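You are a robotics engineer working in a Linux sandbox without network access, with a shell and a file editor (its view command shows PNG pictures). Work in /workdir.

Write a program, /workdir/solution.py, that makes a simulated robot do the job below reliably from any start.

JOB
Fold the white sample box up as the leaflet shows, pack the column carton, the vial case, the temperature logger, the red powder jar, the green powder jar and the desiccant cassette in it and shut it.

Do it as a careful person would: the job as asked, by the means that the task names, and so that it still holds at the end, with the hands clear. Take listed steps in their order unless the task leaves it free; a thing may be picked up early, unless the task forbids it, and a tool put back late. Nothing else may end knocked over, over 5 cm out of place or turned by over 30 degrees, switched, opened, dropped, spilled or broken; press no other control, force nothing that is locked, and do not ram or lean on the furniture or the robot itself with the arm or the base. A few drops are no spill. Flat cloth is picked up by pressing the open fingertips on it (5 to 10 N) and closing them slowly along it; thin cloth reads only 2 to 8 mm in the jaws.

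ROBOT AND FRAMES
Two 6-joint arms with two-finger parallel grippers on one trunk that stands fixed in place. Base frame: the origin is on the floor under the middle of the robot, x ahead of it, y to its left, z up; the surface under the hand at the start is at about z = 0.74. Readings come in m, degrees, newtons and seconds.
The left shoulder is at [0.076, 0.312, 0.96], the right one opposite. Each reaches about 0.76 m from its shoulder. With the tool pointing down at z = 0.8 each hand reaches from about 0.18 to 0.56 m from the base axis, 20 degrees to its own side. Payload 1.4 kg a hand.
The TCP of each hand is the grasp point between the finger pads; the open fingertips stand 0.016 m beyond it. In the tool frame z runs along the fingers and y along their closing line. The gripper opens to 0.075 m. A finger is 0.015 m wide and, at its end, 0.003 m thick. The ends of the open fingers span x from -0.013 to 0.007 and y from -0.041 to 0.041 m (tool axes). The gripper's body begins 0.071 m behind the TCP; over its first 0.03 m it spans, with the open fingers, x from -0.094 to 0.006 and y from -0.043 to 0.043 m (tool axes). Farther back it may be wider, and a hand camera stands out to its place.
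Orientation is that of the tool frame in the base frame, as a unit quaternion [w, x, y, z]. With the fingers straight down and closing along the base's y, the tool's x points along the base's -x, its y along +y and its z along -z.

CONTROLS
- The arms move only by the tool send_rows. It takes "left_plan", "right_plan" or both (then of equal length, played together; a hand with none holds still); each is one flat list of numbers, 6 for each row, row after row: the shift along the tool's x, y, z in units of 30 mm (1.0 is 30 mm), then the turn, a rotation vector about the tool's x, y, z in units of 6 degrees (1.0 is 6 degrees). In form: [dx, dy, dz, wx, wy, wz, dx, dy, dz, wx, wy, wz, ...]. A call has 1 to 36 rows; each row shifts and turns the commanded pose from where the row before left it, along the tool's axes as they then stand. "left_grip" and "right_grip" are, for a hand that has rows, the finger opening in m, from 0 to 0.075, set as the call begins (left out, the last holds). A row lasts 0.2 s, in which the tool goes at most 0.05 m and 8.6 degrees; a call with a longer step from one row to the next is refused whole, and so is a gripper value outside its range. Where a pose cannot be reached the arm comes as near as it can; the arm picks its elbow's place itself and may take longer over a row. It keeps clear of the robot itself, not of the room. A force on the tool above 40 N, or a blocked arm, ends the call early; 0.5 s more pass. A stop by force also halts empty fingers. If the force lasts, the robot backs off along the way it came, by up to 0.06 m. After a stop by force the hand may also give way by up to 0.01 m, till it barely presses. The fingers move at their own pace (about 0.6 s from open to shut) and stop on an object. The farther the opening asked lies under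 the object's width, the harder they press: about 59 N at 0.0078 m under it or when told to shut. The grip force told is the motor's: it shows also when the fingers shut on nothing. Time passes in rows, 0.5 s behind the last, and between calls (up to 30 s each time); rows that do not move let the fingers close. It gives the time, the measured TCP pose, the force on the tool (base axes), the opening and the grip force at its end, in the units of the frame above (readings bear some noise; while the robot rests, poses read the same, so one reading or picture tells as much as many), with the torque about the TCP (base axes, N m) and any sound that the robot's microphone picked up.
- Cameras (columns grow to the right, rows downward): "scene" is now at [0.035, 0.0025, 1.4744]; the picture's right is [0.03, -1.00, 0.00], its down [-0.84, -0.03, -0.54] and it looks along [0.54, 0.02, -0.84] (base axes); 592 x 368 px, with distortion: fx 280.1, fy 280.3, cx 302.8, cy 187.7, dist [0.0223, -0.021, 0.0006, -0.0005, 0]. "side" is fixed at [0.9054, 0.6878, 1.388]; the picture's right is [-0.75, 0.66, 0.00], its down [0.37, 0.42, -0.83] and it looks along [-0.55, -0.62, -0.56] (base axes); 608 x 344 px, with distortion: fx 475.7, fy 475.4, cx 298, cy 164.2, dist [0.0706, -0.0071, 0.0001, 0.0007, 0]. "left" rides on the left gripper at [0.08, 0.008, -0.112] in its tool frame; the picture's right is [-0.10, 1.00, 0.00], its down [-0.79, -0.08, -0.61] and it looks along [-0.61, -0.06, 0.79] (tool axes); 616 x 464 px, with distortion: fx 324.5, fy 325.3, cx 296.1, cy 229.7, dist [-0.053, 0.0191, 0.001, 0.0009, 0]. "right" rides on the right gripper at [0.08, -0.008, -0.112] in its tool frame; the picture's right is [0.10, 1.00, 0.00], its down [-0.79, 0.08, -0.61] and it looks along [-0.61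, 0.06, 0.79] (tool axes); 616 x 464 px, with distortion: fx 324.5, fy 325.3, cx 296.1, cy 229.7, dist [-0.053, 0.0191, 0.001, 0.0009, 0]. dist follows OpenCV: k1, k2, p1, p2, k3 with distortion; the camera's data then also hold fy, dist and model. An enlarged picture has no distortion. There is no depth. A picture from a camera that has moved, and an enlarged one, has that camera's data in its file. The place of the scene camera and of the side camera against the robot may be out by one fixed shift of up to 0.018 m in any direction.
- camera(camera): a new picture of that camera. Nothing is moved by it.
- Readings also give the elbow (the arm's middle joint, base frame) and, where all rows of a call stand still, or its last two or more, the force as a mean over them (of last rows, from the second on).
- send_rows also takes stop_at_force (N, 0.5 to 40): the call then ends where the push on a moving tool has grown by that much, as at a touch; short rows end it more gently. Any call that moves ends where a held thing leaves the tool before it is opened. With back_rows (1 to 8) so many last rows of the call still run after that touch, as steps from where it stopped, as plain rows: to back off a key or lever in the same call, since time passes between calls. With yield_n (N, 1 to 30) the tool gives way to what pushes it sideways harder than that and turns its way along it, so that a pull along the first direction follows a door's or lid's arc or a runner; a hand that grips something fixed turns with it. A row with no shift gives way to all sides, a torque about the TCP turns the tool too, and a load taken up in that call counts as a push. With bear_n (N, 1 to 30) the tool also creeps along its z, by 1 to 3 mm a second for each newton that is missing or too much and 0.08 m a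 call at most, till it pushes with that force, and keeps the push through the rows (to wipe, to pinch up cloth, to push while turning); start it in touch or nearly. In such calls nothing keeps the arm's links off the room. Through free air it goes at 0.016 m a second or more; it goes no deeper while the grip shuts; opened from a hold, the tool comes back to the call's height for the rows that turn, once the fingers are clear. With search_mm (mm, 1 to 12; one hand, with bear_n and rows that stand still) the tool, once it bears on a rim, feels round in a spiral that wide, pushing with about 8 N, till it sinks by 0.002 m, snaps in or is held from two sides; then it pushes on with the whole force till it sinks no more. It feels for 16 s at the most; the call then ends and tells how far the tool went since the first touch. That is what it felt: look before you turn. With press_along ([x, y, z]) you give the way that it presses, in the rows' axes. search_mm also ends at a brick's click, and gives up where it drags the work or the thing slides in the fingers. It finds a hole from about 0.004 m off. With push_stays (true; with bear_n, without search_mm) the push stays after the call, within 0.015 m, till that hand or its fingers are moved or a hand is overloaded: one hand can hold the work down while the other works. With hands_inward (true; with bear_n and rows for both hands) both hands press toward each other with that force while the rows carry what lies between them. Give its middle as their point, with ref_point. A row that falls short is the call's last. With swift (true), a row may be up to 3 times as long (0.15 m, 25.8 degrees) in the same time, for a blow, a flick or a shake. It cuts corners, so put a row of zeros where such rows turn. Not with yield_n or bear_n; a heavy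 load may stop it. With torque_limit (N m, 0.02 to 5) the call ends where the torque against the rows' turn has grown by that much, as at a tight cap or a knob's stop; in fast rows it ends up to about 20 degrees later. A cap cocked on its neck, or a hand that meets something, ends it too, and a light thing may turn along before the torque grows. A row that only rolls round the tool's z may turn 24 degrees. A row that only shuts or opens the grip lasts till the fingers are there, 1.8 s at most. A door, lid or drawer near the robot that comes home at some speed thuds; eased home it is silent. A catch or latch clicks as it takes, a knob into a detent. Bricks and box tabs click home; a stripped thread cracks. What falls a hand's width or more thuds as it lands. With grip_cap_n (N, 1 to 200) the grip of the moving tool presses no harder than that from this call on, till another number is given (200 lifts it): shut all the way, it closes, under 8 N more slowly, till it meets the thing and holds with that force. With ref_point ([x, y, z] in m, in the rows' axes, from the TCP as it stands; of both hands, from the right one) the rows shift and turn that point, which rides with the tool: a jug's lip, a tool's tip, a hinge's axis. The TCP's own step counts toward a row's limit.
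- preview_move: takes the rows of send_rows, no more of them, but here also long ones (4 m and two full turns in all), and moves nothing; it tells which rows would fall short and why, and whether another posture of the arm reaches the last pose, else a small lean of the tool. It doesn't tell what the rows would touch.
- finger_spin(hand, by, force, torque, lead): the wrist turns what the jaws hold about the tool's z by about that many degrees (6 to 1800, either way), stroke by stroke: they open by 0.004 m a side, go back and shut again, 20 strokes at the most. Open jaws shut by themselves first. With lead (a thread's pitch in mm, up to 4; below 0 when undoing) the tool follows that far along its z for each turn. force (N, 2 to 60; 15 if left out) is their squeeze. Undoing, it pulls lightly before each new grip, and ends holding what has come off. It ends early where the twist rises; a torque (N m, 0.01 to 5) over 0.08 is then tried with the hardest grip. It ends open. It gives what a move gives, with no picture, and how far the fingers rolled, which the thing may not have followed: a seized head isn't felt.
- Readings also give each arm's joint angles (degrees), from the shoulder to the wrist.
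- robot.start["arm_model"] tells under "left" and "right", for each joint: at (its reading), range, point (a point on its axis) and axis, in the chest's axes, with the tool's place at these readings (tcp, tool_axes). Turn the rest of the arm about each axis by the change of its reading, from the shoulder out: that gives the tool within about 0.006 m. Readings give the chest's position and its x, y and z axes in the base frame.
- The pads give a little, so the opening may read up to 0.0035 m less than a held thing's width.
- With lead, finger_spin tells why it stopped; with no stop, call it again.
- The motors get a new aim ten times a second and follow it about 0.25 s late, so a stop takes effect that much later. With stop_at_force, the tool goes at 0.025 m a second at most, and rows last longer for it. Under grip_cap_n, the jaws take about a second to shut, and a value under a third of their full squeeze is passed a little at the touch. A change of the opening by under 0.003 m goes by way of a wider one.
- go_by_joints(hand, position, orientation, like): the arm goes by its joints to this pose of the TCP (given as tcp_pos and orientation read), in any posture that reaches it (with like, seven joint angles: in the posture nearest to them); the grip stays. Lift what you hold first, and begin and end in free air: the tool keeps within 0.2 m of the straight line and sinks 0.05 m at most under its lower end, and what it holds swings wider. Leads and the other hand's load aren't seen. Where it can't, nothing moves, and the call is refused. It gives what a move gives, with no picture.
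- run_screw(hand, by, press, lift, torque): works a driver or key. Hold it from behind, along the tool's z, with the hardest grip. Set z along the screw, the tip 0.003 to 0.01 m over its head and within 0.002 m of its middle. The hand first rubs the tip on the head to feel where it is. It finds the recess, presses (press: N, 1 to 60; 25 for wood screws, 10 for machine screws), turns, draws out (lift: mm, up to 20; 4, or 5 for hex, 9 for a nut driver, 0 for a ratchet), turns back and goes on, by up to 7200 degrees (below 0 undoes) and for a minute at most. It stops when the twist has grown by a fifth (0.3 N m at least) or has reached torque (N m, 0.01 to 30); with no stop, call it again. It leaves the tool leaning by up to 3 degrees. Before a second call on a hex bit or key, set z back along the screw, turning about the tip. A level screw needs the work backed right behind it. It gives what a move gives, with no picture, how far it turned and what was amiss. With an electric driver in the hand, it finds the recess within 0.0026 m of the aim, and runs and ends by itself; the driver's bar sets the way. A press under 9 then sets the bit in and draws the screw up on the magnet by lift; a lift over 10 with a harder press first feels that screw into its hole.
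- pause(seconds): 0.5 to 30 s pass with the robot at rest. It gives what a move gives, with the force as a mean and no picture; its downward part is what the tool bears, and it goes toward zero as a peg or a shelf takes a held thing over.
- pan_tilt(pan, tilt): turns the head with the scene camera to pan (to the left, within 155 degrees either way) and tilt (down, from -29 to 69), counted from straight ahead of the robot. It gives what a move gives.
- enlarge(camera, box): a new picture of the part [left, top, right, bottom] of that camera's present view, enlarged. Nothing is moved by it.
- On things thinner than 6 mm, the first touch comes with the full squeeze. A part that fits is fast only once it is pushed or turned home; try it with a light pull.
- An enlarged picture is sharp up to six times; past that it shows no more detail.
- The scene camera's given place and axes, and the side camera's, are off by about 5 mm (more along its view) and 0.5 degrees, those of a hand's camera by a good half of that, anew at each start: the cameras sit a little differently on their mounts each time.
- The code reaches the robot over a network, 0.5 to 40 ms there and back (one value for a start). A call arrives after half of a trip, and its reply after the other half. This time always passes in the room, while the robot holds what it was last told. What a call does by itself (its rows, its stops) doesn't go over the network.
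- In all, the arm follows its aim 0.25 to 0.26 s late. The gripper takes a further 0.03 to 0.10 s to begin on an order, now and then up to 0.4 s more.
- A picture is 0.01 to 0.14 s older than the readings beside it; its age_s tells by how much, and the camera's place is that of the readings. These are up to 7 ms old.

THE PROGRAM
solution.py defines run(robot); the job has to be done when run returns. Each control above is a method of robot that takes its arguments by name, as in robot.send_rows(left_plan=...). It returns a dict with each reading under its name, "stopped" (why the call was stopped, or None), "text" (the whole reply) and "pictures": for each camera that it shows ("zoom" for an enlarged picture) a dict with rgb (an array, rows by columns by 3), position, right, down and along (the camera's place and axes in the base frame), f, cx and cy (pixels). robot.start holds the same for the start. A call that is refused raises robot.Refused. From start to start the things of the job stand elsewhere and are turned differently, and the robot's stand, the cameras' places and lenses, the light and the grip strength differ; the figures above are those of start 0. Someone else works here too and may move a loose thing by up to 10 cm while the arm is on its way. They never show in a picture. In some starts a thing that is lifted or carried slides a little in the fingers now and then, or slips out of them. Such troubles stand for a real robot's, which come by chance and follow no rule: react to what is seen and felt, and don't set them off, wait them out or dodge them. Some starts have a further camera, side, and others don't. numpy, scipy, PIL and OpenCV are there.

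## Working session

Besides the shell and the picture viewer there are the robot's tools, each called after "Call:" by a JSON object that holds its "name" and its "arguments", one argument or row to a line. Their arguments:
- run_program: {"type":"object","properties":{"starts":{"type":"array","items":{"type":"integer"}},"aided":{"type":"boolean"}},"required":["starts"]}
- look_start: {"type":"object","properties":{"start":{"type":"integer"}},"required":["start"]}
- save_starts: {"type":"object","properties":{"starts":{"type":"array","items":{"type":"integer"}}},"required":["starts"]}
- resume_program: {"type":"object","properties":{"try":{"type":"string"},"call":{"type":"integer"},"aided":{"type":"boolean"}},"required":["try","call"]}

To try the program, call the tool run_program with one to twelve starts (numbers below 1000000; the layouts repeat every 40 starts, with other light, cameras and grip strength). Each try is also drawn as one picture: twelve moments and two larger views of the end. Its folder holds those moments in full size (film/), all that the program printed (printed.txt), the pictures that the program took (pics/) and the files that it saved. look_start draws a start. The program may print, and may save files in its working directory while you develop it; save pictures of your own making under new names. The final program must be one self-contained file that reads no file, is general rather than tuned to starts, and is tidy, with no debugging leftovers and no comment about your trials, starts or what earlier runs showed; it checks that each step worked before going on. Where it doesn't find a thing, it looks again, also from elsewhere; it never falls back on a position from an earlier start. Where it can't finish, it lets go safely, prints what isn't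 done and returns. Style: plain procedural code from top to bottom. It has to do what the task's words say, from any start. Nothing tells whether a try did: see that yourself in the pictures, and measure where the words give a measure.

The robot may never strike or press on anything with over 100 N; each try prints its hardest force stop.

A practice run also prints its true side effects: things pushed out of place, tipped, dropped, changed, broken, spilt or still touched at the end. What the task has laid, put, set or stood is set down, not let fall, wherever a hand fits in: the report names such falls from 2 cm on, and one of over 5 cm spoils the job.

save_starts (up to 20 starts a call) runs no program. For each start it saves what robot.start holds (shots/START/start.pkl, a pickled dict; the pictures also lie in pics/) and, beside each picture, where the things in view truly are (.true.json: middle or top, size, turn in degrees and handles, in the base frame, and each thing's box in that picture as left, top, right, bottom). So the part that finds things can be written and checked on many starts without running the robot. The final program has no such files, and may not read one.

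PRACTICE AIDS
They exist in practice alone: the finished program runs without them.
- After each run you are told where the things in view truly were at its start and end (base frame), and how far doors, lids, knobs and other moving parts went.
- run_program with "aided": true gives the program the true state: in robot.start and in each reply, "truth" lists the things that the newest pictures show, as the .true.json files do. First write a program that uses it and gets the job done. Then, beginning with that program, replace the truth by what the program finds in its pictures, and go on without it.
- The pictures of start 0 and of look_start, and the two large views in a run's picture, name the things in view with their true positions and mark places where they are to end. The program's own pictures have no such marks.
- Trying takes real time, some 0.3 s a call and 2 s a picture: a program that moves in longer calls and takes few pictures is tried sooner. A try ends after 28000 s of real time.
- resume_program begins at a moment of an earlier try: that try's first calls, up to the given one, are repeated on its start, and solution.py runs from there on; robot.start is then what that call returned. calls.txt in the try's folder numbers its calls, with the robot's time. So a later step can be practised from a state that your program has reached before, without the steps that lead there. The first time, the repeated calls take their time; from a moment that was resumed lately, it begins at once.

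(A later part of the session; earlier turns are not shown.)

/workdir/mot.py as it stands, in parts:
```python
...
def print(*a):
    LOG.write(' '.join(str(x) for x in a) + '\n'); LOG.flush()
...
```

Call:
{"name": "run_program", "arguments": {
  "starts": [60,68,72,78,44,45,46,47,48,49,50,51],
  "aided": false
}}

```text
start 60: the program ran to its end; ended at 1489 s after 705 calls; force stops 0; side effects: none; picture: runs/095_start60/film.png
truly, at the start (base frame, m): white sample box middle [0.525, -0.209, 0.741], turned 161.0 degrees; column carton middle [0.499, 0.072, 0.754], turned -171.0 degrees; white sample box inside top [0.524, -0.21, 0.743], turned 161.0 degrees; vial case middle [0.534, 0.146, 0.754], turned 180.0 degrees; temperature logger middle [0.441, 0.137, 0.752], turned -94.0 degrees; red powder jar middle [0.535, 0.218, 0.754], turned -174.0 degrees; green powder jar middle [0.436, 0.209, 0.754], turned -174.0 degrees; desiccant cassette middle [0.48, 0.271, 0.753], turned -179.0 degrees; white sample box right side middle [0.406, -0.168, 0.741], turned to 0.0 degrees (shut 90.0, open 0.0); white sample box right front ear middle [0.443, -0.061, 0.741], turned to -0.0 degrees (shut 90.0, open 0.0); steel sample tray middle [0.49, 0.172, 0.746], turned -174.0 degrees; white sample box right back ear middle [0.37, -0.272, 0.741], turned to 0.0 degrees (shut 90.0, open 0.0); white sample box front wall middle [0.561, -0.104, 0.741], turned to -0.0 degrees (shut 90.0, open 0.0); white sample box wall top middle [0.57, -0.078, 0.741], turned to -0.0 degrees (shut 90.0, open 0.0); white sample box inner wall middle [0.579, -0.053, 0.741], turned to -0.0 degrees (shut 90.0, open 0.0); white sample box back wall middle [0.488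, -0.313, 0.741], turned to -0.0 degrees (shut 90.0, open 0.0)
truly, at the end (base frame, m): white sample box middle [0.41, -0.13, 0.741], turned 171.0 degrees; column carton middle [0.478, -0.146, 0.753], turned 81.0 degrees; white sample box inside top [0.41, -0.132, 0.743], turned 171.0 degrees; vial case middle [0.421, -0.175, 0.753], turned 81.0 degrees; temperature logger middle [0.439, -0.105, 0.751], turned -104.0 degrees; red powder jar middle [0.361, -0.175, 0.753], turned 176.0 degrees; green powder jar middle [0.35, -0.125, 0.753], turned 177.0 degrees; desiccant cassette middle [0.401, -0.091, 0.752], turned 81.0 degrees; white sample box right back ear middle [0.323, -0.201, 0.766], turned to 89.4 degrees (shut 90.0, open 0.0); white sample box back wall middle [0.396, -0.217, 0.766], turned to 87.5 degrees (shut 90.0, open 0.0); white sample box left back ear middle [0.471, -0.224, 0.766], turned to 89.4 degrees (shut 90.0, open 0.0); white sample box lid middle [0.409, -0.137, 0.787], turned to 94.6 degrees (shut 90.0, open 0.0); white sample box right lid wing middle [0.313, -0.12, 0.768], turned to 89.3 degrees (shut 90.0, open 0.0); white sample box right side middle [0.309, -0.114, 0.766], turned to 89.6 degrees (shut 90.0, open 0.0)
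truly, parts that move: white sample box right side turns from 90 (shut) to 0 (open) degrees: 0 at the start, 0 to 147.4 on the way, 89.6 at the end; white sample box right front ear turns from 90 (shut) to 0 (open) degrees: -0 at the start, -30.4 to 147.4 on the way, 89.6 at the end; white sample box right back ear turns from 90 (shut) to 0 (open) degrees: 0 at the start, -30.4 to 148 on the way, 89.4 at the end; white sample box front wall turns from 90 (shut) to 0 (open) degrees: -0 at the start, -0.3 to 93.1 on the way, 89.4 at the end; white sample box wall top turns from 90 (shut) to 0 (open) degrees: -0 at the start, -0.1 to 89.3 on the way, 87.1 at the end; white sample box inner wall turns from 90 (shut) to 0 (open) degrees: -0 at the start, -0.4 to 130.2 on the way, 92 at the end; white sample box back wall turns from 90 (shut) to 0 (open) degrees: -0 at the start, -3 to 90.5 on the way, 87.5 at the end; white sample box right lid wing turns from 90 (shut) to 0 (open) degrees: 0 at the start, 0 to 154.3 on the way, 89.3 at the end
The box is folded, packed and shut.

start 68: the program ran to its end; ended at 1311 s after 640 calls; force stops 0; side effects: none; picture: runs/095_start68/film.png
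truly, at the start (base frame, m): white sample box middle [0.37, -0.151, 0.741], turned 153.0 degrees; column carton middle [0.362, 0.231, 0.754], turned -177.0 degrees; white sample box inside top [0.369, -0.152, 0.743], turned 153.0 degrees; vial case middle [0.403, 0.301, 0.754], turned 174.0 degrees; temperature logger middle [0.309, 0.3, 0.752], turned -100.0 degrees; red powder jar middle [0.411, 0.373, 0.754], turned -180.0 degrees; green powder jar middle [0.311, 0.372, 0.754], turned -180.0 degrees; desiccant cassette middle [0.361, 0.431, 0.753], turned 175.0 degrees; white sample box right front ear middle [0.31, 0.007, 0.741], turned to -0.0 degrees (shut 90.0, open 0.0); white sample box right side middle [0.258, -0.093, 0.741], turned to 0.0 degrees (shut 90.0, open 0.0); white sample box front wall middle [0.421, -0.052, 0.741], turned to -0.0 degrees (shut 90.0, open 0.0); white sample box wall top middle [0.433, -0.028, 0.741], turned to -0.0 degrees (shut 90.0, open 0.0); white sample box inner wall middle [0.446, -0.004, 0.741], turned to -0.0 degrees (shut 90.0, open 0.0); steel sample tray middle [0.361, 0.331, 0.746], turned -180.0 degrees; white sample box right back ear middle [0.208, -0.191, 0.741], turned to 0.0 degrees (shut 90.0, open 0.0); white sample box back wall middle [0.319, -0.249, 0.741], turned to -0.0 degrees (shut 90.0, open 0.0)
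truly, at the end (base frame, m): white sample box middle [0.379, -0.095, 0.741], turned 179.0 degrees; column carton middle [0.444, -0.1, 0.753], turned 89.0 degrees; white sample box inside top [0.379, -0.096, 0.743], turned 179.0 degrees; vial case middle [0.396, -0.137, 0.764], turned 88.0 degrees; temperature logger middle [0.4, -0.071, 0.751], turned -86.0 degrees; red powder jar middle [0.335, -0.145, 0.753], turned 178.0 degrees; green powder jar middle [0.321, -0.098, 0.753], turned 148.0 degrees; desiccant cassette middle [0.356, -0.054, 0.752], turned 89.0 degrees; steel sample tray middle [0.361, 0.33, 0.746], turned -180.0 degrees; white sample box right back ear middle [0.302, -0.176, 0.766], turned to 89.4 degrees (shut 90.0, open 0.0); white sample box back wall middle [0.376, -0.182, 0.766], turned to 87.5 degrees (shut 90.0, open 0.0); white sample box left back ear middle [0.451, -0.18, 0.766], turned to 89.4 degrees (shut 90.0, open 0.0); white sample box lid middle [0.378, -0.102, 0.787], turned to 94.2 degrees (shut 90.0, open 0.0); white sample box right lid wing middle [0.283, -0.097, 0.768], turned to 93.1 degrees (shut 90.0, open 0.0); white spill cloth middle [0.589, 0.458, 0.758], its own corners [[0.662, 0.477, 0.743], [0.544, 0.417, 0.743], [0.465, 0.523, 0.743], [0.705, 0.521, 0.743]], 45% lying open
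truly, parts that move: white sample box right front ear turns from 90 (shut) to 0 (open) degrees: -0 at the start, -26.8 to 147.6 on the way, 89.6 at the end; white sample box right side turns from 90 (shut) to 0 (open) degrees: 0 at the start, 0 to 145.8 on the way, 89.6 at the end; white sample box front wall turns from 90 (shut) to 0 (open) degrees: -0 at the start, -0.2 to 92 on the way, 89.4 at the end; white sample box wall top turns from 90 (shut) to 0 (open) degrees: -0 at the start, -0.1 to 90.6 on the way, 88.6 at the end; white sample box inner wall turns from 90 (shut) to 0 (open) degrees: -0 at the start, -0.1 to 122 on the way, 90.6 at the end; white sample box right back ear turns from 90 (shut) to 0 (open) degrees: 0 at the start, -26.8 to 147.6 on the way, 89.4 at the end; white sample box back wall turns from 90 (shut) to 0 (open) degrees: -0 at the start, -1.7 to 90.5 on the way, 87.5 at the end; white sample box left lid wing turns from 90 (shut) to 0 (open) degrees: 0 at the start, 0 to 155.7 on the way, 90.9 at the end
The box is folded, packed and shut.

start 72: the program ran to its end; ended at 1525 s after 719 calls; force stops 0; side effects: none; picture: runs/095_start72/film.png
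truly, at the start (base frame, m): white sample box middle [0.524, -0.289, 0.741], turned 164.0 degrees; column carton middle [0.628, 0.068, 0.754], turned -81.0 degrees; white sample box inside top [0.523, -0.29, 0.743], turned 164.0 degrees; vial case middle [0.554, 0.103, 0.754], turned -90.0 degrees; temperature logger middle [0.563, 0.009, 0.752], turned -4.0 degrees; red powder jar middle [0.481, 0.103, 0.754], turned -84.0 degrees; green powder jar middle [0.492, 0.004, 0.754], turned -84.0 degrees; desiccant cassette middle [0.429, 0.048, 0.753], turned -89.0 degrees; white sample box right front ear middle [0.434, -0.146, 0.741], turned to -0.0 degrees (shut 90.0, open 0.0); white sample box right side middle [0.403, -0.254, 0.741], turned to 0.0 degrees (shut 90.0, open 0.0); white sample box front wall middle [0.554, -0.182, 0.741], turned to -0.0 degrees (shut 90.0, open 0.0); white sample box right back ear middle [0.373, -0.361, 0.741], turned to 0.0 degrees (shut 90.0, open 0.0); white sample box wall top middle [0.561, -0.156, 0.741], turned to -0.0 degrees (shut 90.0, open 0.0); white sample box inner wall middle [0.569, -0.13, 0.741], turned to -0.0 degrees (shut 90.0, open 0.0); steel sample tray middle [0.528, 0.058, 0.746], turned -84.0 degrees; white sample box back wall middle [0.494, -0.395, 0.741], turned to -0.0 degrees (shut 90.0, open 0.0)
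truly, at the end (base frame, m): white sample box middle [0.395, -0.174, 0.741], turned -180.0 degrees; column carton middle [0.459, -0.187, 0.753], turned -93.0 degrees; white sample box inside top [0.395, -0.176, 0.743], turned -180.0 degrees; vial case middle [0.41, -0.212, 0.753], turned -90.0 degrees; temperature logger middle [0.424, -0.14, 0.751], turned -94.0 degrees; red powder jar middle [0.355, -0.229, 0.753], turned -84.0 degrees; green powder jar middle [0.338, -0.186, 0.753], turned -85.0 degrees; desiccant cassette middle [0.376, -0.142, 0.752], turned -91.0 degrees; white sample box right back ear middle [0.321, -0.258, 0.766], turned to 89.4 degrees (shut 90.0, open 0.0); white sample box back wall middle [0.396, -0.262, 0.766], turned to 87.5 degrees (shut 90.0, open 0.0); white sample box lid middle [0.395, -0.181, 0.787], turned to 94.0 degrees (shut 90.0, open 0.0); white sample box right lid wing middle [0.299, -0.179, 0.769], turned to 93.0 degrees (shut 90.0, open 0.0); white sample box left back ear middle [0.47, -0.257, 0.766], turned to 89.4 degrees (shut 90.0, open 0.0); white sample box right side middle [0.293, -0.175, 0.766], turned to 89.6 degrees (shut 90.0, open 0.0); folded teal scrub top middle [0.569, 0.536, 0.769], turned -89.0 degrees; white sample box left lid wing middle [0.491, -0.178, 0.769], turned to 93.6 degrees (shut 90.0, open 0.0)
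truly, parts that move: white sample box right front ear turns from 90 (shut) to 0 (open) degrees: -0 at the start, -40.2 to 147 on the way, 89.6 at the end; white sample box right side turns from 90 (shut) to 0 (open) degrees: 0 at the start, 0 to 149.6 on the way, 89.6 at the end; white sample box front wall turns from 90 (shut) to 0 (open) degrees: -0 at the start, -0.2 to 90.6 on the way, 89.4 at the end; white sample box right back ear turns from 90 (shut) to 0 (open) degrees: 0 at the start, -40.2 to 147.8 on the way, 89.4 at the end; white sample box wall top turns from 90 (shut) to 0 (open) degrees: -0 at the start, -0.1 to 89.9 on the way, 87.9 at the end; white sample box inner wall turns from 90 (shut) to 0 (open) degrees: -0 at the start, -0.1 to 123.1 on the way, 91.2 at the end; white sample box back wall turns from 90 (shut) to 0 (open) degrees: -0 at the start, -2.3 to 90.5 on the way, 87.5 at the end; white sample box right lid wing turns from 90 (shut) to 0 (open) degrees: 0 at the start, 0 to 159.3 on the way, 93 at the end
The box is folded, packed and shut.

start 78: the program ran to its end; ended at 1510 s after 778 calls; force stops 3, the hardest at 40 N; side effects: none; picture: runs/095_start78/film.png
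truly, at the start (base frame, m): white sample box middle [0.336, -0.236, 0.741], turned 165.0 degrees; column carton middle [0.424, 0.102, 0.754], turned -92.0 degrees; white sample box inside top [0.336, -0.237, 0.743], turned 165.0 degrees; vial case middle [0.358, 0.149, 0.754], turned -101.0 degrees; temperature logger middle [0.35, 0.056, 0.752], turned -15.0 degrees; red powder jar middle [0.287, 0.163, 0.754], turned -95.0 degrees; green powder jar middle [0.278, 0.063, 0.754], turned -95.0 degrees; desiccant cassette middle [0.225, 0.118, 0.753], turned -100.0 degrees; white sample box wall top middle [0.372, -0.102, 0.741], turned to -0.0 degrees (shut 90.0, open 0.0); white sample box inner wall middle [0.379, -0.076, 0.741], turned to -0.0 degrees (shut 90.0, open 0.0); white sample box front wall middle [0.365, -0.129, 0.741], turned to -0.0 degrees (shut 90.0, open 0.0); white sample box right front ear middle [0.244, -0.095, 0.741], turned to -0.0 degrees (shut 90.0, open 0.0); steel sample tray middle [0.324, 0.11, 0.746], turned -95.0 degrees; white sample box right side middle [0.215, -0.203, 0.741], turned to 0.0 degrees (shut 90.0, open 0.0); white sample box left front ear middle [0.486, -0.159, 0.741], turned to -0.0 degrees (shut 90.0, open 0.0); white spill cloth middle [0.538, 0.308, 0.758], its own corners [[0.612, 0.327, 0.743], [0.494, 0.267, 0.743], [0.415, 0.374, 0.743], [0.655, 0.371, 0.743]], 45% lying open
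truly, at the end (base frame, m): white sample box middle [0.376, -0.141, 0.741], turned 171.0 degrees; column carton middle [0.357, -0.158, 0.765], turned -100.0 degrees; white sample box inside top [0.375, -0.142, 0.743], turned 171.0 degrees; vial case middle [0.412, -0.193, 0.753], turned -101.0 degrees; temperature logger middle [0.388, -0.11, 0.751], turned -110.0 degrees; red powder jar middle [0.32, -0.186, 0.753], turned -105.0 degrees; green powder jar middle [0.316, -0.139, 0.753], turned -105.0 degrees; desiccant cassette middle [0.225, 0.118, 0.753], turned -100.0 degrees; white sample box lid flap middle [0.339, -0.376, 0.9], turned to 67.1 degrees (shut 90.0, open 0.0); white sample box right lid wing middle [0.254, -0.298, 0.842], turned to 94.6 degrees (shut 90.0, open 0.0); white sample box lid middle [0.347, -0.323, 0.826], turned to 3.5 degrees (shut 90.0, open 0.0); white sample box left lid wing middle [0.443, -0.328, 0.842], turned to 93.2 degrees (shut 90.0, open 0.0); folded teal scrub top middle [0.368, 0.586, 0.769], turned -89.0 degrees; white sample box back wall middle [0.359, -0.245, 0.757], turned to 38.7 degrees (shut 90.0, open 0.0); white sample box right back ear middle [0.288, -0.213, 0.766], turned to 86.0 degrees (shut 90.0, open 0.0); folded teal scrub top middle [0.385, 0.591, 0.749], turned -91.0 degrees
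truly, parts that move: white sample box wall top turns from 90 (shut) to 0 (open) degrees: -0 at the start, -0 to 90.1 on the way, 88 at the end; white sample box inner wall turns from 90 (shut) to 0 (open) degrees: -0 at the start, -0.3 to 129.6 on the way, 91.1 at the end; white sample box front wall turns from 90 (shut) to 0 (open) degrees: -0 at the start, -0.2 to 91.4 on the way, 89.4 at the end; white sample box right front ear turns from 90 (shut) to 0 (open) degrees: -0 at the start, -27.2 to 146.6 on the way, 89.6 at the end; white sample box right side turns from 90 (shut) to 0 (open) degrees: 0 at the start, 0 to 145.9 on the way, 89.1 at the end; white sample box left front ear turns from 90 (shut) to 0 (open) degrees: -0 at the start, -22.3 to 146.2 on the way, 89.6 at the end; white sample box lid turns from 90 (shut) to 0 (open) degrees: 0 at the start, -0.8 to 16.8 on the way, 3.5 at the end; white sample box back wall turns from 90 (shut) to 0 (open) degrees: -0 at the start, -1.6 to 90.5 on the way, 38.7 at the end
Stopped: the temperature logger could not be packed. Not done: packing, shutting the lid.

start 44: the program ran to its end; ended at 1534 s after 728 calls; force stops 0; side effects: none; picture: runs/095_start44/film.png
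truly, at the start (base frame, m): white sample box middle [0.51, -0.155, 0.741], turned -172.0 degrees; column carton middle [0.575, 0.172, 0.754], turned -81.0 degrees; white sample box inside top [0.511, -0.157, 0.743], turned -172.0 degrees; vial case middle [0.501, 0.207, 0.754], turned -90.0 degrees; temperature logger middle [0.511, 0.113, 0.752], turned -4.0 degrees; red powder jar middle [0.428, 0.207, 0.754], turned -84.0 degrees; green powder jar middle [0.439, 0.108, 0.754], turned -84.0 degrees; desiccant cassette middle [0.376, 0.152, 0.753], turned -89.0 degrees; white sample box right front ear middle [0.37, -0.062, 0.741], turned to -0.0 degrees (shut 90.0, open 0.0); white sample box right side middle [0.386, -0.173, 0.741], turned to 0.0 degrees (shut 90.0, open 0.0); white sample box front wall middle [0.495, -0.046, 0.741], turned to -0.0 degrees (shut 90.0, open 0.0); white sample box wall top middle [0.491, -0.019, 0.741], turned to -0.0 degrees (shut 90.0, open 0.0); white sample box inner wall middle [0.487, 0.008, 0.741], turned to -0.0 degrees (shut 90.0, open 0.0); white sample box right back ear middle [0.402, -0.282, 0.741], turned to 0.0 degrees (shut 90.0, open 0.0); steel sample tray middle [0.475, 0.162, 0.746], turned -84.0 degrees; white sample box back wall middle [0.526, -0.265, 0.741], turned to -0.0 degrees (shut 90.0, open 0.0)
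truly, at the end (base frame, m): white sample box middle [0.409, -0.118, 0.741], turned 173.0 degrees; column carton middle [0.481, -0.135, 0.753], turned -98.0 degrees; white sample box inside top [0.409, -0.119, 0.743], turned 173.0 degrees; vial case middle [0.423, -0.161, 0.753], turned -99.0 degrees; temperature logger middle [0.438, -0.087, 0.751], turned -100.0 degrees; red powder jar middle [0.363, -0.166, 0.753], turned -92.0 degrees; green powder jar middle [0.351, -0.12, 0.753], turned -92.0 degrees; desiccant cassette middle [0.398, -0.078, 0.752], turned -98.0 degrees; white sample box right back ear middle [0.324, -0.191, 0.766], turned to 89.4 degrees (shut 90.0, open 0.0); white sample box back wall middle [0.398, -0.205, 0.766], turned to 87.2 degrees (shut 90.0, open 0.0); white sample box left back ear middle [0.472, -0.21, 0.766], turned to 89.4 degrees (shut 90.0, open 0.0); white sample box lid middle [0.408, -0.125, 0.792], turned to 90.9 degrees (shut 90.0, open 0.0); white sample box right lid wing middle [0.313, -0.109, 0.774], turned to 93.2 degrees (shut 90.0, open 0.0); white sample box right side middle [0.308, -0.105, 0.766], turned to 89.4 degrees (shut 90.0, open 0.0)
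truly, parts that move: white sample box right front ear turns from 90 (shut) to 0 (open) degrees: -0 at the start, -27.7 to 146.1 on the way, 89.6 at the end; white sample box right side turns from 90 (shut) to 0 (open) degrees: 0 at the start, 0 to 146.1 on the way, 89.4 at the end; white sample box front wall turns from 90 (shut) to 0 (open) degrees: -0 at the start, -0.3 to 91.5 on the way, 89.4 at the end; white sample box wall top turns from 90 (shut) to 0 (open) degrees: -0 at the start, -0 to 90.3 on the way, 88.2 at the end; white sample box inner wall turns from 90 (shut) to 0 (open) degrees: -0 at the start, -0.2 to 121.8 on the way, 91 at the end; white sample box right back ear turns from 90 (shut) to 0 (open) degrees: 0 at the start, -27.6 to 148.6 on the way, 89.4 at the end; white sample box back wall turns from 90 (shut) to 0 (open) degrees: -0 at the start, -1.8 to 90.5 on the way, 87.2 at the end; white sample box right lid wing turns from 90 (shut) to 0 (open) degrees: 0 at the start, 0 to 159.1 on the way, 93.2 at the end
The box is folded, packed and shut.

start 45: the program ran to its end; ended at 1285 s after 624 calls; force stops 1, the hardest at 40 N; side effects: none; picture: runs/095_start45/film.png
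truly, at the start (base frame, m): white sample box middle [0.461, -0.167, 0.741], turned -179.0 degrees; column carton middle [0.527, 0.152, 0.754], turned -87.0 degrees; white sample box inside top [0.461, -0.169, 0.743], turned -179.0 degrees; vial case middle [0.457, 0.194, 0.754], turned -96.0 degrees; temperature logger middle [0.457, 0.1, 0.752], turned -10.0 degrees; red powder jar middle [0.385, 0.202, 0.754], turned -90.0 degrees; green powder jar middle [0.385, 0.102, 0.754], turned -90.0 degrees; desiccant cassette middle [0.327, 0.152, 0.753], turned -95.0 degrees; white sample box right front ear middle [0.333, -0.057, 0.741], turned to -0.0 degrees (shut 90.0, open 0.0); steel sample tray middle [0.427, 0.152, 0.746], turned -90.0 degrees; white sample box right side middle [0.335, -0.169, 0.741], turned to 0.0 degrees (shut 90.0, open 0.0); white sample box front wall middle [0.459, -0.056, 0.741], turned to -0.0 degrees (shut 90.0, open 0.0); white sample box wall top middle [0.458, -0.029, 0.741], turned to -0.0 degrees (shut 90.0, open 0.0); white sample box inner wall middle [0.458, -0.002, 0.741], turned to -0.0 degrees (shut 90.0, open 0.0); white sample box right back ear middle [0.337, -0.279, 0.741], turned to 0.0 degrees (shut 90.0, open 0.0); white sample box back wall middle [0.463, -0.278, 0.741], turned to -0.0 degrees (shut 90.0, open 0.0)
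truly, at the end (base frame, m): white sample box middle [0.392, -0.157, 0.741], turned 177.0 degrees; column carton middle [0.463, -0.167, 0.753], turned -92.0 degrees; white sample box inside top [0.392, -0.159, 0.743], turned 177.0 degrees; vial case middle [0.41, -0.201, 0.753], turned -94.0 degrees; temperature logger middle [0.42, -0.125, 0.751], turned -97.0 degrees; red powder jar middle [0.348, -0.209, 0.753], turned -93.0 degrees; green powder jar middle [0.332, -0.161, 0.753], turned -93.0 degrees; desiccant cassette middle [0.375, -0.12, 0.752], turned -93.0 degrees; white sample box right back ear middle [0.314, -0.237, 0.766], turned to 89.4 degrees (shut 90.0, open 0.0); white sample box back wall middle [0.388, -0.245, 0.766], turned to 87.5 degrees (shut 90.0, open 0.0); white sample box left back ear middle [0.463, -0.244, 0.766], turned to 89.4 degrees (shut 90.0, open 0.0); white sample box lid middle [0.392, -0.164, 0.786], turned to 94.7 degrees (shut 90.0, open 0.0); white sample box right lid wing middle [0.296, -0.158, 0.768], turned to 91.2 degrees (shut 90.0, open 0.0); white sample box right side middle [0.291, -0.153, 0.766], turned to 89.6 degrees (shut 90.0, open 0.0); folded teal scrub top middle [0.469, 0.636, 0.769], turned -89.0 degrees; white sample box left lid wing middle [0.488, -0.166, 0.768], turned to 92.4 degrees (shut 90.0, open 0.0)
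truly, parts that move: white sample box right front ear turns from 90 (shut) to 0 (open) degrees: -0 at the start, -40.6 to 146.9 on the way, 89.6 at the end; white sample box right side turns from 90 (shut) to 0 (open) degrees: 0 at the start, 0 to 149.7 on the way, 89.6 at the end; white sample box front wall turns from 90 (shut) to 0 (open) degrees: -0 at the start, -0.3 to 94.2 on the way, 89.4 at the end; white sample box wall top turns from 90 (shut) to 0 (open) degrees: -0 at the start, -0 to 89 on the way, 87.3 at the end; white sample box inner wall turns from 90 (shut) to 0 (open) degrees: -0 at the start, -0 to 132.8 on the way, 91.9 at the end; white sample box right back ear turns from 90 (shut) to 0 (open) degrees: 0 at the start, -40.5 to 148 on the way, 89.4 at the end; white sample box back wall turns from 90 (shut) to 0 (open) degrees: -0 at the start, -1.5 to 90.5 on the way, 87.5 at the end; white sample box right lid wing turns from 90 (shut) to 0 (open) degrees: 0 at the start, 0 to 156.3 on the way, 91.2 at the end
The box is folded, packed and shut.

start 46: the program ran to its end; ended at 1580 s after 759 calls; force stops 5, the hardest at 40 N; side effects: none; picture: runs/095_start46/film.png
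truly, at the start (base frame, m): white sample box middle [0.487, -0.218, 0.741], turned -175.0 degrees; column carton middle [0.581, 0.099, 0.754], turned -86.0 degrees; white sample box inside top [0.487, -0.219, 0.743], turned -175.0 degrees; vial case middle [0.51, 0.14, 0.754], turned -95.0 degrees; temperature logger middle [0.512, 0.046, 0.752], turned -9.0 degrees; red powder jar middle [0.438, 0.147, 0.754], turned -89.0 degrees; green powder jar middle [0.44, 0.047, 0.754], turned -89.0 degrees; desiccant cassette middle [0.381, 0.096, 0.753], turned -94.0 degrees; white sample box right front ear middle [0.351, -0.118, 0.741], turned to -0.0 degrees (shut 90.0, open 0.0); white sample box right side middle [0.361, -0.23, 0.741], turned to 0.0 degrees (shut 90.0, open 0.0); steel sample tray middle [0.481, 0.097, 0.746], turned -89.0 degrees; white sample box front wall middle [0.476, -0.107, 0.741], turned to -0.0 degrees (shut 90.0, open 0.0); white sample box wall top middle [0.474, -0.08, 0.741], turned to -0.0 degrees (shut 90.0, open 0.0); white sample box inner wall middle [0.471, -0.053, 0.741], turned to -0.0 degrees (shut 90.0, open 0.0); white sample box right back ear middle [0.372, -0.339, 0.741], turned to 0.0 degrees (shut 90.0, open 0.0); white sample box back wall middle [0.497, -0.328, 0.741], turned to -0.0 degrees (shut 90.0, open 0.0)
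truly, at the end (base frame, m): white sample box middle [0.376, -0.149, 0.741], turned 174.0 degrees; column carton middle [0.445, -0.165, 0.753], turned -95.0 degrees; white sample box inside top [0.376, -0.151, 0.743], turned 174.0 degrees; vial case middle [0.389, -0.191, 0.753], turned -96.0 degrees; temperature logger middle [0.407, -0.118, 0.751], turned -102.0 degrees; red powder jar middle [0.329, -0.196, 0.753], turned -92.0 degrees; green powder jar middle [0.316, -0.151, 0.753], turned -93.0 degrees; desiccant cassette middle [0.361, -0.113, 0.752], turned -94.0 degrees; white sample box back wall middle [0.367, -0.237, 0.766], turned to 87.5 degrees (shut 90.0, open 0.0); white sample box right back ear middle [0.293, -0.225, 0.766], turned to 89.4 degrees (shut 90.0, open 0.0); white sample box left back ear middle [0.442, -0.24, 0.766], turned to 89.4 degrees (shut 90.0, open 0.0); white sample box lid middle [0.375, -0.157, 0.786], turned to 94.6 degrees (shut 90.0, open 0.0); white sample box right lid wing middle [0.28, -0.144, 0.768], turned to 91.4 degrees (shut 90.0, open 0.0); white sample box right side middle [0.275, -0.139, 0.766], turned to 89.6 degrees (shut 90.0, open 0.0); folded teal scrub top middle [0.519, 0.586, 0.769], turned -89.0 degrees; white sample box left lid wing middle [0.471, -0.164, 0.768], turned to 92.1 degrees (shut 90.0, open 0.0)
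truly, parts that move: white sample box right front ear turns from 90 (shut) to 0 (open) degrees: -0 at the start, -39.5 to 145.8 on the way, 89.6 at the end; white sample box right side turns from 90 (shut) to 0 (open) degrees: 0 at the start, 0 to 149.4 on the way, 89.6 at the end; white sample box front wall turns from 90 (shut) to 0 (open) degrees: -0 at the start, -0.3 to 91.2 on the way, 89.4 at the end; white sample box wall top turns from 90 (shut) to 0 (open) degrees: -0 at the start, -0.8 to 85.7 on the way, 83.9 at the end; white sample box inner wall turns from 90 (shut) to 0 (open) degrees: -0 at the start, -0.1 to 132.6 on the way, 95.2 at the end; white sample box right back ear turns from 90 (shut) to 0 (open) degrees: 0 at the start, -39.4 to 147.9 on the way, 89.4 at the end; white sample box back wall turns from 90 (shut) to 0 (open) degrees: -0 at the start, -1.5 to 90.5 on the way, 87.5 at the end; white sample box right lid wing turns from 90 (shut) to 0 (open) degrees: 0 at the start, 0 to 157 on the way, 91.4 at the end
The box is folded, packed and shut.

start 47: the program ran to its end; ended at 1345 s after 653 calls; force stops 3, the hardest at 40 N; side effects: none; picture: runs/095_start47/film.png
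truly, at the start (base frame, m): white sample box middle [0.436, -0.177, 0.741], turned -169.0 degrees; column carton middle [0.554, 0.166, 0.754], turned -84.0 degrees; white sample box inside top [0.436, -0.179, 0.743], turned -169.0 degrees; vial case middle [0.482, 0.204, 0.754], turned -93.0 degrees; temperature logger middle [0.487, 0.11, 0.752], turned -7.0 degrees; red powder jar middle [0.409, 0.208, 0.754], turned -87.0 degrees; green powder jar middle [0.415, 0.109, 0.754], turned -87.0 degrees; desiccant cassette middle [0.354, 0.155, 0.753], turned -92.0 degrees; white sample box right front ear middle [0.291, -0.09, 0.741], turned to -0.0 degrees (shut 90.0, open 0.0); white sample box right side middle [0.312, -0.201, 0.741], turned to 0.0 degrees (shut 90.0, open 0.0); white sample box front wall middle [0.415, -0.068, 0.741], turned to -0.0 degrees (shut 90.0, open 0.0); white sample box wall top middle [0.41, -0.041, 0.741], turned to -0.0 degrees (shut 90.0, open 0.0); white sample box inner wall middle [0.405, -0.015, 0.741], turned to -0.0 degrees (shut 90.0, open 0.0); white sample box right back ear middle [0.333, -0.309, 0.741], turned to 0.0 degrees (shut 90.0, open 0.0); white sample box back wall middle [0.456, -0.286, 0.741], turned to -0.0 degrees (shut 90.0, open 0.0); white sample box left front ear middle [0.538, -0.043, 0.741], turned to -0.0 degrees (shut 90.0, open 0.0)
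truly, at the end (base frame, m): white sample box middle [0.374, -0.159, 0.741], turned 171.0 degrees; column carton middle [0.443, -0.174, 0.753], turned -99.0 degrees; white sample box inside top [0.374, -0.16, 0.743], turned 171.0 degrees; vial case middle [0.388, -0.203, 0.753], turned -97.0 degrees; temperature logger middle [0.401, -0.128, 0.751], turned -98.0 degrees; red powder jar middle [0.326, -0.203, 0.753], turned -95.0 degrees; green powder jar middle [0.316, -0.153, 0.753], turned -96.0 degrees; desiccant cassette middle [0.361, -0.117, 0.752], turned -99.0 degrees; white sample box back wall middle [0.361, -0.245, 0.766], turned to 87.5 degrees (shut 90.0, open 0.0); white sample box right back ear middle [0.288, -0.23, 0.766], turned to 89.4 degrees (shut 90.0, open 0.0); white sample box left back ear middle [0.436, -0.253, 0.766], turned to 89.4 degrees (shut 90.0, open 0.0); white sample box lid middle [0.373, -0.166, 0.787], turned to 94.3 degrees (shut 90.0, open 0.0); white sample box right lid wing middle [0.279, -0.149, 0.768], turned to 93.4 degrees (shut 90.0, open 0.0); white sample box right side middle [0.274, -0.143, 0.766], turned to 89.6 degrees (shut 90.0, open 0.0); folded teal scrub top middle [0.469, 0.636, 0.769], turned -89.0 degrees; white sample box left lid wing middle [0.469, -0.178, 0.768], turned to 92.4 degrees (shut 90.0, open 0.0)
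truly, parts that move: white sample box right front ear turns from 90 (shut) to 0 (open) degrees: -0 at the start, -36.1 to 144.6 on the way, 89.6 at the end; white sample box right side turns from 90 (shut) to 0 (open) degrees: 0 at the start, 0 to 148.7 on the way, 89.6 at the end; white sample box front wall turns from 90 (shut) to 0 (open) degrees: -0 at the start, -0.2 to 92.4 on the way, 89.4 at the end; white sample box wall top turns from 90 (shut) to 0 (open) degrees: -0 at the start, -0.1 to 90.3 on the way, 88.2 at the end; white sample box inner wall turns from 90 (shut) to 0 (open) degrees: -0 at the start, -0.3 to 122.5 on the way, 90.9 at the end; white sample box right back ear turns from 90 (shut) to 0 (open) degrees: 0 at the start, -36.1 to 147.8 on the way, 89.4 at the end; white sample box back wall turns from 90 (shut) to 0 (open) degrees: -0 at the start, -2.2 to 90.5 on the way, 87.5 at the end; white sample box left front ear turns from 90 (shut) to 0 (open) degrees: -0 at the start, -27.1 to 146.7 on the way, 89.6 at the end
The box is folded, packed and shut.

start 48: the program ran to its end; ended at 1300 s after 630 calls; force stops 0; side effects: none; picture: runs/095_start48/film.png
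truly, at the start (base frame, m): white sample box middle [0.464, -0.075, 0.741], turned -159.0 degrees; column carton middle [0.524, 0.259, 0.754], turned -82.0 degrees; white sample box inside top [0.465, -0.076, 0.743], turned -159.0 degrees; vial case middle [0.451, 0.294, 0.754], turned -91.0 degrees; temperature logger middle [0.459, 0.201, 0.752], turned -5.0 degrees; red powder jar middle [0.378, 0.296, 0.754], turned -85.0 degrees; green powder jar middle [0.387, 0.196, 0.754], turned -85.0 degrees; desiccant cassette middle [0.325, 0.241, 0.753], turned -90.0 degrees; white sample box right front ear middle [0.307, -0.015, 0.741], turned to -0.0 degrees (shut 90.0, open 0.0); white sample box right side middle [0.347, -0.12, 0.741], turned to 0.0 degrees (shut 90.0, open 0.0); white sample box front wall middle [0.424, 0.029, 0.741], turned to -0.0 degrees (shut 90.0, open 0.0); white sample box wall top middle [0.414, 0.054, 0.741], turned to -0.0 degrees (shut 90.0, open 0.0); white sample box inner wall middle [0.405, 0.079, 0.741], turned to -0.0 degrees (shut 90.0, open 0.0); white sample box right back ear middle [0.387, -0.223, 0.741], turned to 0.0 degrees (shut 90.0, open 0.0); folded teal scrub top middle [0.468, 0.736, 0.769], turned -89.0 degrees; white sample box back wall middle [0.505, -0.178, 0.741], turned to -0.0 degrees (shut 90.0, open 0.0)
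truly, at the end (base frame, m): white sample box middle [0.387, -0.106, 0.741], turned 172.0 degrees; column carton middle [0.456, -0.122, 0.753], turned -98.0 degrees; white sample box inside top [0.387, -0.108, 0.743], turned 172.0 degrees; vial case middle [0.4, -0.149, 0.753], turned -100.0 degrees; temperature logger middle [0.416, -0.077, 0.751], turned -100.0 degrees; red powder jar middle [0.337, -0.152, 0.753], turned -93.0 degrees; green powder jar middle [0.327, -0.104, 0.753], turned -93.0 degrees; desiccant cassette middle [0.374, -0.07, 0.752], turned -98.0 degrees; white sample box back wall middle [0.375, -0.193, 0.766], turned to 87.5 degrees (shut 90.0, open 0.0); white sample box right back ear middle [0.302, -0.178, 0.766], turned to 89.5 degrees (shut 90.0, open 0.0); steel sample tray middle [0.424, 0.25, 0.746], turned -85.0 degrees; white sample box left back ear middle [0.45, -0.199, 0.766], turned to 89.5 degrees (shut 90.0, open 0.0); white sample box lid middle [0.386, -0.113, 0.786], turned to 94.8 degrees (shut 90.0, open 0.0)
truly, parts that move: white sample box right front ear turns from 90 (shut) to 0 (open) degrees: -0 at the start, -50.3 to 146.6 on the way, 89.6 at the end; white sample box right side turns from 90 (shut) to 0 (open) degrees: 0 at the start, 0 to 152.4 on the way, 89 at the end; white sample box front wall turns from 90 (shut) to 0 (open) degrees: -0 at the start, -0.2 to 93.2 on the way, 89.4 at the end; white sample box wall top turns from 90 (shut) to 0 (open) degrees: -0 at the start, -0.1 to 87.9 on the way, 86 at the end; white sample box inner wall turns from 90 (shut) to 0 (open) degrees: -0 at the start, -0.1 to 128 on the way, 93.1 at the end; white sample box right back ear turns from 90 (shut) to 0 (open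) degrees: 0 at the start, -50.3 to 147.3 on the way, 89.5 at the end; white sample box back wall turns from 90 (shut) to 0 (open) degrees: -0 at the start, -1.8 to 90.5 on the way, 87.5 at the end; white sample box right lid wing turns from 90 (shut) to 0 (open) degrees: 0 at the start, 0 to 159.6 on the way, 92.9 at the end
The box is folded, packed and shut.

start 49: the program ran to its end; ended at 1402 s after 704 calls; force stops 1, the hardest at 40 N; side effects: none; picture: runs/095_start49/film.png
truly, at the start (base frame, m): white sample box middle [0.343, -0.204, 0.741], turned -178.0 degrees; column carton middle [0.458, 0.114, 0.754], turned -82.0 degrees; white sample box inside top [0.343, -0.206, 0.743], turned -178.0 degrees; vial case middle [0.385, 0.15, 0.754], turned -91.0 degrees; temperature logger middle [0.392, 0.057, 0.752], turned -5.0 degrees; red powder jar middle [0.312, 0.153, 0.754], turned -85.0 degrees; green powder jar middle [0.32, 0.053, 0.754], turned -85.0 degrees; desiccant cassette middle [0.258, 0.098, 0.753], turned -90.0 degrees; white sample box front wall middle [0.338, -0.093, 0.741], turned to -0.0 degrees (shut 90.0, open 0.0); steel sample tray middle [0.358, 0.106, 0.746], turned -85.0 degrees; white sample box wall top middle [0.337, -0.066, 0.741], turned to -0.0 degrees (shut 90.0, open 0.0); white sample box left side middle [0.468, -0.199, 0.741], turned to 0.0 degrees (shut 90.0, open 0.0); white sample box inner wall middle [0.336, -0.039, 0.741], turned to -0.0 degrees (shut 90.0, open 0.0); white sample box left front ear middle [0.464, -0.087, 0.741], turned to -0.0 degrees (shut 90.0, open 0.0); white sample box right side middle [0.217, -0.209, 0.741], turned to 0.0 degrees (shut 90.0,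 open 0.0); white sample box back wall middle [0.347, -0.315, 0.741], turned to -0.0 degrees (shut 90.0, open 0.0)
truly, at the end (base frame, m): white sample box middle [0.374, -0.163, 0.741], turned 170.0 degrees; column carton middle [0.442, -0.185, 0.753], turned -100.0 degrees; white sample box inside top [0.374, -0.164, 0.743], turned 170.0 degrees; vial case middle [0.381, -0.203, 0.764], turned -102.0 degrees; temperature logger middle [0.409, -0.135, 0.751], turned -105.0 degrees; red powder jar middle [0.323, -0.206, 0.753], turned -64.0 degrees; green powder jar middle [0.317, -0.155, 0.753], turned -94.0 degrees; desiccant cassette middle [0.365, -0.125, 0.752], turned -100.0 degrees; white sample box back wall middle [0.358, -0.249, 0.766], turned to 87.5 degrees (shut 90.0, open 0.0); white sample box right back ear middle [0.285, -0.231, 0.766], turned to 89.4 degrees (shut 90.0, open 0.0); folded teal scrub top middle [0.369, 0.586, 0.769], turned -89.0 degrees; white sample box left back ear middle [0.432, -0.258, 0.766], turned to 89.4 degrees (shut 90.0, open 0.0); white sample box lid middle [0.373, -0.17, 0.787], turned to 94.4 degrees (shut 90.0, open 0.0); folded teal scrub top middle [0.386, 0.591, 0.749], turned -91.0 degrees; white sample box right lid wing middle [0.279, -0.15, 0.768], turned to 93.4 degrees (shut 90.0, open 0.0); white sample box right side middle [0.274, -0.145, 0.766], turned to 89.6 degrees (shut 90.0, open 0.0)
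truly, parts that move: white sample box front wall turns from 90 (shut) to 0 (open) degrees: -0 at the start, -0.2 to 90.6 on the way, 89.4 at the end; white sample box wall top turns from 90 (shut) to 0 (open) degrees: -0 at the start, -0.1 to 85.7 on the way, 85 at the end; white sample box left side turns from 90 (shut) to 0 (open) degrees: 0 at the start, 0 to 145.9 on the way, 88.9 at the end; white sample box inner wall turns from 90 (shut) to 0 (open) degrees: -0 at the start, -0.4 to 125 on the way, 94.1 at the end; white sample box left front ear turns from 90 (shut) to 0 (open) degrees: -0 at the start, -27.9 to 139.2 on the way, 89.6 at the end; white sample box right side turns from 90 (shut) to 0 (open) degrees: 0 at the start, 0 to 144.7 on the way, 89.6 at the end; white sample box back wall turns from 90 (shut) to 0 (open) degrees: -0 at the start, -1.7 to 90.5 on the way, 87.5 at the end; white sample box lid turns from 90 (shut) to 0 (open) degrees: 0 at the start, -0.7 to 94.4 on the way, 94.4 at the end
The box is folded, packed and shut.

start 50: the program ran to its end; ended at 1258 s after 617 calls; force stops 0; side effects: none; picture: runs/095_start50/film.png
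truly, at the start (base frame, m): white sample box middle [0.456, -0.221, 0.741], turned 170.0 degrees; column carton middle [0.529, 0.105, 0.754], turned -84.0 degrees; white sample box inside top [0.456, -0.223, 0.743], turned 170.0 degrees; vial case middle [0.457, 0.143, 0.754], turned -93.0 degrees; temperature logger middle [0.462, 0.049, 0.752], turned -7.0 degrees; red powder jar middle [0.385, 0.147, 0.754], turned -87.0 degrees; green powder jar middle [0.39, 0.047, 0.754], turned -87.0 degrees; desiccant cassette middle [0.33, 0.093, 0.753], turned -92.0 degrees; white sample box right side middle [0.332, -0.199, 0.741], turned to 0.0 degrees (shut 90.0, open 0.0); white sample box right front ear middle [0.353, -0.088, 0.741], turned to -0.0 degrees (shut 90.0, open 0.0); white sample box right back ear middle [0.313, -0.307, 0.741], turned to 0.0 degrees (shut 90.0, open 0.0); white sample box front wall middle [0.476, -0.112, 0.741], turned to -0.0 degrees (shut 90.0, open 0.0); white sample box wall top middle [0.481, -0.085, 0.741], turned to -0.0 degrees (shut 90.0, open 0.0); white sample box inner wall middle [0.486, -0.059, 0.741], turned to -0.0 degrees (shut 90.0, open 0.0); folded teal scrub top middle [0.468, 0.586, 0.769], turned -89.0 degrees; white sample box back wall middle [0.436, -0.33, 0.741], turned to -0.0 degrees (shut 90.0, open 0.0)
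truly, at the end (base frame, m): white sample box middle [0.401, -0.162, 0.741], turned 177.0 degrees; column carton middle [0.474, -0.171, 0.753], turned -92.0 degrees; white sample box inside top [0.401, -0.163, 0.743], turned 177.0 degrees; vial case middle [0.425, -0.203, 0.753], turned -94.0 degrees; temperature logger middle [0.443, -0.126, 0.751], turned -93.0 degrees; red powder jar middle [0.364, -0.209, 0.753], turned -90.0 degrees; green powder jar middle [0.35, -0.164, 0.753], turned -91.0 degrees; desiccant cassette middle [0.4, -0.127, 0.752], turned -93.0 degrees; white sample box right back ear middle [0.322, -0.241, 0.766], turned to 89.5 degrees (shut 90.0, open 0.0); white sample box back wall middle [0.396, -0.249, 0.766], turned to 87.5 degrees (shut 90.0, open 0.0); white sample box lid middle [0.401, -0.169, 0.786], turned to 94.7 degrees (shut 90.0, open 0.0); white sample box left back ear middle [0.471, -0.249, 0.766], turned to 89.5 degrees (shut 90.0, open 0.0); folded teal scrub top middle [0.468, 0.586, 0.769], turned -89.0 degrees; white sample box right lid wing middle [0.305, -0.161, 0.768], turned to 93.3 degrees (shut 90.0, open 0.0); white sample box right side middle [0.299, -0.156, 0.766], turned to 89.6 degrees (shut 90.0, open 0.0); folded teal scrub top middle [0.485, 0.591, 0.749], turned -91.0 degrees
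truly, parts that move: white sample box right side turns from 90 (shut) to 0 (open) degrees: 0 at the start, 0 to 144.6 on the way, 89.6 at the end; white sample box right front ear turns from 90 (shut) to 0 (open) degrees: -0 at the start, -23.4 to 146.8 on the way, 89.6 at the end; white sample box right back ear turns from 90 (shut) to 0 (open) degrees: 0 at the start, -23.3 to 148 on the way, 89.5 at the end; white sample box front wall turns from 90 (shut) to 0 (open) degrees: -0 at the start, -0.2 to 92.4 on the way, 89.4 at the end; white sample box wall top turns from 90 (shut) to 0 (open) degrees: -0 at the start, -0 to 90.4 on the way, 88.1 at the end; white sample box inner wall turns from 90 (shut) to 0 (open) degrees: -0 at the start, -0.1 to 127 on the way, 91.1 at the end; white sample box back wall turns from 90 (shut) to 0 (open) degrees: -0 at the start, -1.6 to 90.5 on the way, 87.5 at the end; white sample box right lid wing turns from 90 (shut) to 0 (open) degrees: 0 at the start, 0 to 159.7 on the way, 93.3 at the end
The box is folded, packed and shut.

start 51: the program ran to its end; ended at 1353 s after 661 calls; force stops 1, the hardest at 40 N; side effects: none; picture: runs/095_start51/film.png
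truly, at the start (base frame, m): white sample box middle [0.356, -0.125, 0.741], turned -169.0 degrees; column carton middle [0.427, 0.194, 0.754], turned -94.0 degrees; white sample box inside top [0.357, -0.127, 0.743], turned -169.0 degrees; vial case middle [0.363, 0.244, 0.754], turned -103.0 degrees; temperature logger middle [0.351, 0.151, 0.752], turned -17.0 degrees; red powder jar middle [0.292, 0.261, 0.754], turned -97.0 degrees; green powder jar middle [0.28, 0.162, 0.754], turned -97.0 degrees; desiccant cassette middle [0.228, 0.219, 0.753], turned -102.0 degrees; white sample box front wall middle [0.335, -0.017, 0.741], turned to -0.0 degrees (shut 90.0, open 0.0); white sample box right front ear middle [0.212, -0.039, 0.741], turned to -0.0 degrees (shut 90.0, open 0.0); white sample box wall top middle [0.33, 0.01, 0.741], turned to -0.0 degrees (shut 90.0, open 0.0); white sample box inner wall middle [0.325, 0.037, 0.741], turned to -0.0 degrees (shut 90.0, open 0.0); white sample box right side middle [0.233, -0.149, 0.741], turned to 0.0 degrees (shut 90.0, open 0.0); steel sample tray middle [0.328, 0.206, 0.746], turned -97.0 degrees; white sample box left front ear middle [0.458, 0.009, 0.741], turned to -0.0 degrees (shut 90.0, open 0.0); white sample box left side middle [0.48, -0.101, 0.741], turned to 0.0 degrees (shut 90.0, open 0.0)
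truly, at the end (base frame, m): white sample box middle [0.365, -0.132, 0.741], turned 178.0 degrees; column carton middle [0.435, -0.14, 0.753], turned -92.0 degrees; white sample box inside top [0.365, -0.134, 0.743], turned 178.0 degrees; vial case middle [0.381, -0.178, 0.753], turned -93.0 degrees; temperature logger middle [0.387, -0.1, 0.751], turned -91.0 degrees; red powder jar middle [0.321, -0.184, 0.753], turned -99.0 degrees; green powder jar middle [0.306, -0.137, 0.753], turned -99.0 degrees; desiccant cassette middle [0.346, -0.094, 0.752], turned 88.0 degrees; white sample box right back ear middle [0.288, -0.214, 0.766], turned to 89.5 degrees (shut 90.0, open 0.0); white sample box back wall middle [0.363, -0.22, 0.766], turned to 87.5 degrees (shut 90.0, open 0.0); white sample box left back ear middle [0.438, -0.218, 0.766], turned to 89.5 degrees (shut 90.0, open 0.0); steel sample tray middle [0.328, 0.206, 0.746], turned -97.0 degrees; white sample box lid middle [0.365, -0.139, 0.786], turned to 94.8 degrees (shut 90.0, open 0.0); white spill cloth middle [0.538, 0.408, 0.758], its own corners [[0.612, 0.427, 0.743], [0.494, 0.367, 0.743], [0.415, 0.474, 0.743], [0.655, 0.471, 0.743]], 45% lying open; white sample box right lid wing middle [0.269, -0.135, 0.767], turned to 93.3 degrees (shut 90.0, open 0.0); white sample box right side middle [0.264, -0.13, 0.766], turned to 89.6 degrees (shut 90.0, open 0.0)
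truly, parts that move: white sample box front wall turns from 90 (shut) to 0 (open) degrees: -0 at the start, -0.3 to 91.4 on the way, 89.4 at the end; white sample box right front ear turns from 90 (shut) to 0 (open) degrees: -0 at the start, -31.3 to 146.8 on the way, 89.6 at the end; white sample box wall top turns from 90 (shut) to 0 (open) degrees: -0 at the start, -0.1 to 89.1 on the way, 87.3 at the end; white sample box inner wall turns from 90 (shut) to 0 (open) degrees: -0 at the start, -0.1 to 128.7 on the way, 91.8 at the end; white sample box right side turns from 90 (shut) to 0 (open) degrees: 0 at the start, 0 to 147.6 on the way, 89.6 at the end; white sample box left front ear turns from 90 (shut) to 0 (open) degrees: -0 at the start, -19.3 to 147.4 on the way, 89.6 at the end; white sample box left side turns from 90 (shut) to 0 (open) degrees: 0 at the start, 0 to 142.7 on the way, 89.1 at the end; white sample box right lid wing turns from 90 (shut) to 0 (open) degrees: 0 at the start, 0 to 160 on the way, 93.3 at the end
The box is folded, packed and shut.
```

```bash
cd /workdir; python - <<'EOF'
import cv2,glob,numpy as np
def sheet(files,out,cols=4,w=480,h=300):
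    ims=[]
    for a in files:
        im=cv2.resize(cv2.imread(a),(w,h)); cv2.putText(im,a.split('/')[-1],(5,15),0,0.5,(0,0,255),1); ims.append(im)
    while len(ims)%cols: ims.append(ims[0]*0)
    cv2.imwrite(out,np.vstack([np.hstack(ims[i:i+cols]) for i in range(0,len(ims),cols)]))
key=lambda f:int(f.split('/')[-1].split('_')[0])
fs=sorted(glob.glob('runs/095_start78/pics/*.png'),key=key)
print([f.split('/')[-1][:-4] for f in fs[-80:]])
lefts=[f for f in fs if 'left' in f and key(f)>450]
first=key(lefts[0]); print(first)
sel=[f for f in fs if key(f)>=first-2]
# keep left pictures and the first zoom of each pair
out=[f for i,f in enumerate(sel) if 'left' in f or (i+1<len(sel) and 'zoom' in sel[i+1])]
sheet(out[:24],'v/a.png')
f44=sorted(glob.glob('runs/095_start44/pics/*.png'),key=key)[-2:]+sorted(glob.glob('runs/095_start45/pics/*.png'),key=key)[-2:]
sheet(f44,'v/b.png',2,760,472)
EOF
ls runs/095_start44/film; tail -30 runs/095_start44/calls.txt | tr '\n' ';'
```

```text
['588_zoom', '589_zoom', '592_left', '606_zoom', '607_zoom', '609_left', '623_zoom', '624_zoom', '626_left', '640_zoom', '641_zoom', '643_left', '648_zoom', '649_zoom', '651_left', '656_zoom', '657_zoom', '659_left', '664_zoom', '665_zoom', '667_left', '673_zoom', '674_zoom', '676_left', '681_zoom', '682_zoom', '684_left', '689_zoom', '690_zoom', '692_left', '697_zoom', '698_zoom', '699_zoom', '700_zoom', '702_left', '710_left', '719_zoom', '720_zoom', '722_left', '730_zoom', '731_zoom', '733_left', '740_left', '748_zoom', '749_zoom', '751_left', '759_zoom', '760_zoom', '762_left', '773_zoom', '774_zoom', '776_left', '778_left', '780_zoom', '781_zoom', '783_left', '785_left', '790_zoom', '791_zoom', '793_left', '795_left', '801_zoom', '802_zoom', '804_left', '806_left', '811_zoom', '812_zoom', '814_left',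 '816_left', '820_zoom', '821_zoom', '823_left', '825_left', '830_zoom', '831_zoom', '833_left', '835_left', '837_left', '839_zoom', '840_zoom']
556
00_0s.png
01_53s.png
02_89s.png
03_143s.png
04_235s.png
05_364s.png
06_510s.png
07_704s.png
08_867s.png
09_1066s.png
10_1247s.png
11_1534s.png
699 1472.1 s send_rows;700 1473.6 s send_rows;701 1474.5 s send_rows;702 1476.4 s send_rows;703 1477.6 s send_rows;704 1479.3 s send_rows;705 1483.5 s send_rows;706 1483.5 s enlarge;707 1484.1 s enlarge;708 1488.6 s send_rows;709 1491.0 s send_rows;710 1493.3 s send_rows;711 1495.2 s send_rows;712 1501.0 s send_rows;713 1502.9 s send_rows;714 1504.6 s send_rows;715 1506.6 s send_rows;716 1508.3 s send_rows;717 1510.0 s send_rows;718 1511.8 s send_rows;719 1513.1 s send_rows;720 1514.6 s send_rows;721 1516.6 s send_rows;722 1518.5 s send_rows;723 1520.4 s send_rows;724 1527.4 s send_rows;725 1529.3 s send_rows;726 1532.3 s send_rows;727 1532.3 s enlarge;728 1534.0 s enlarge;
```

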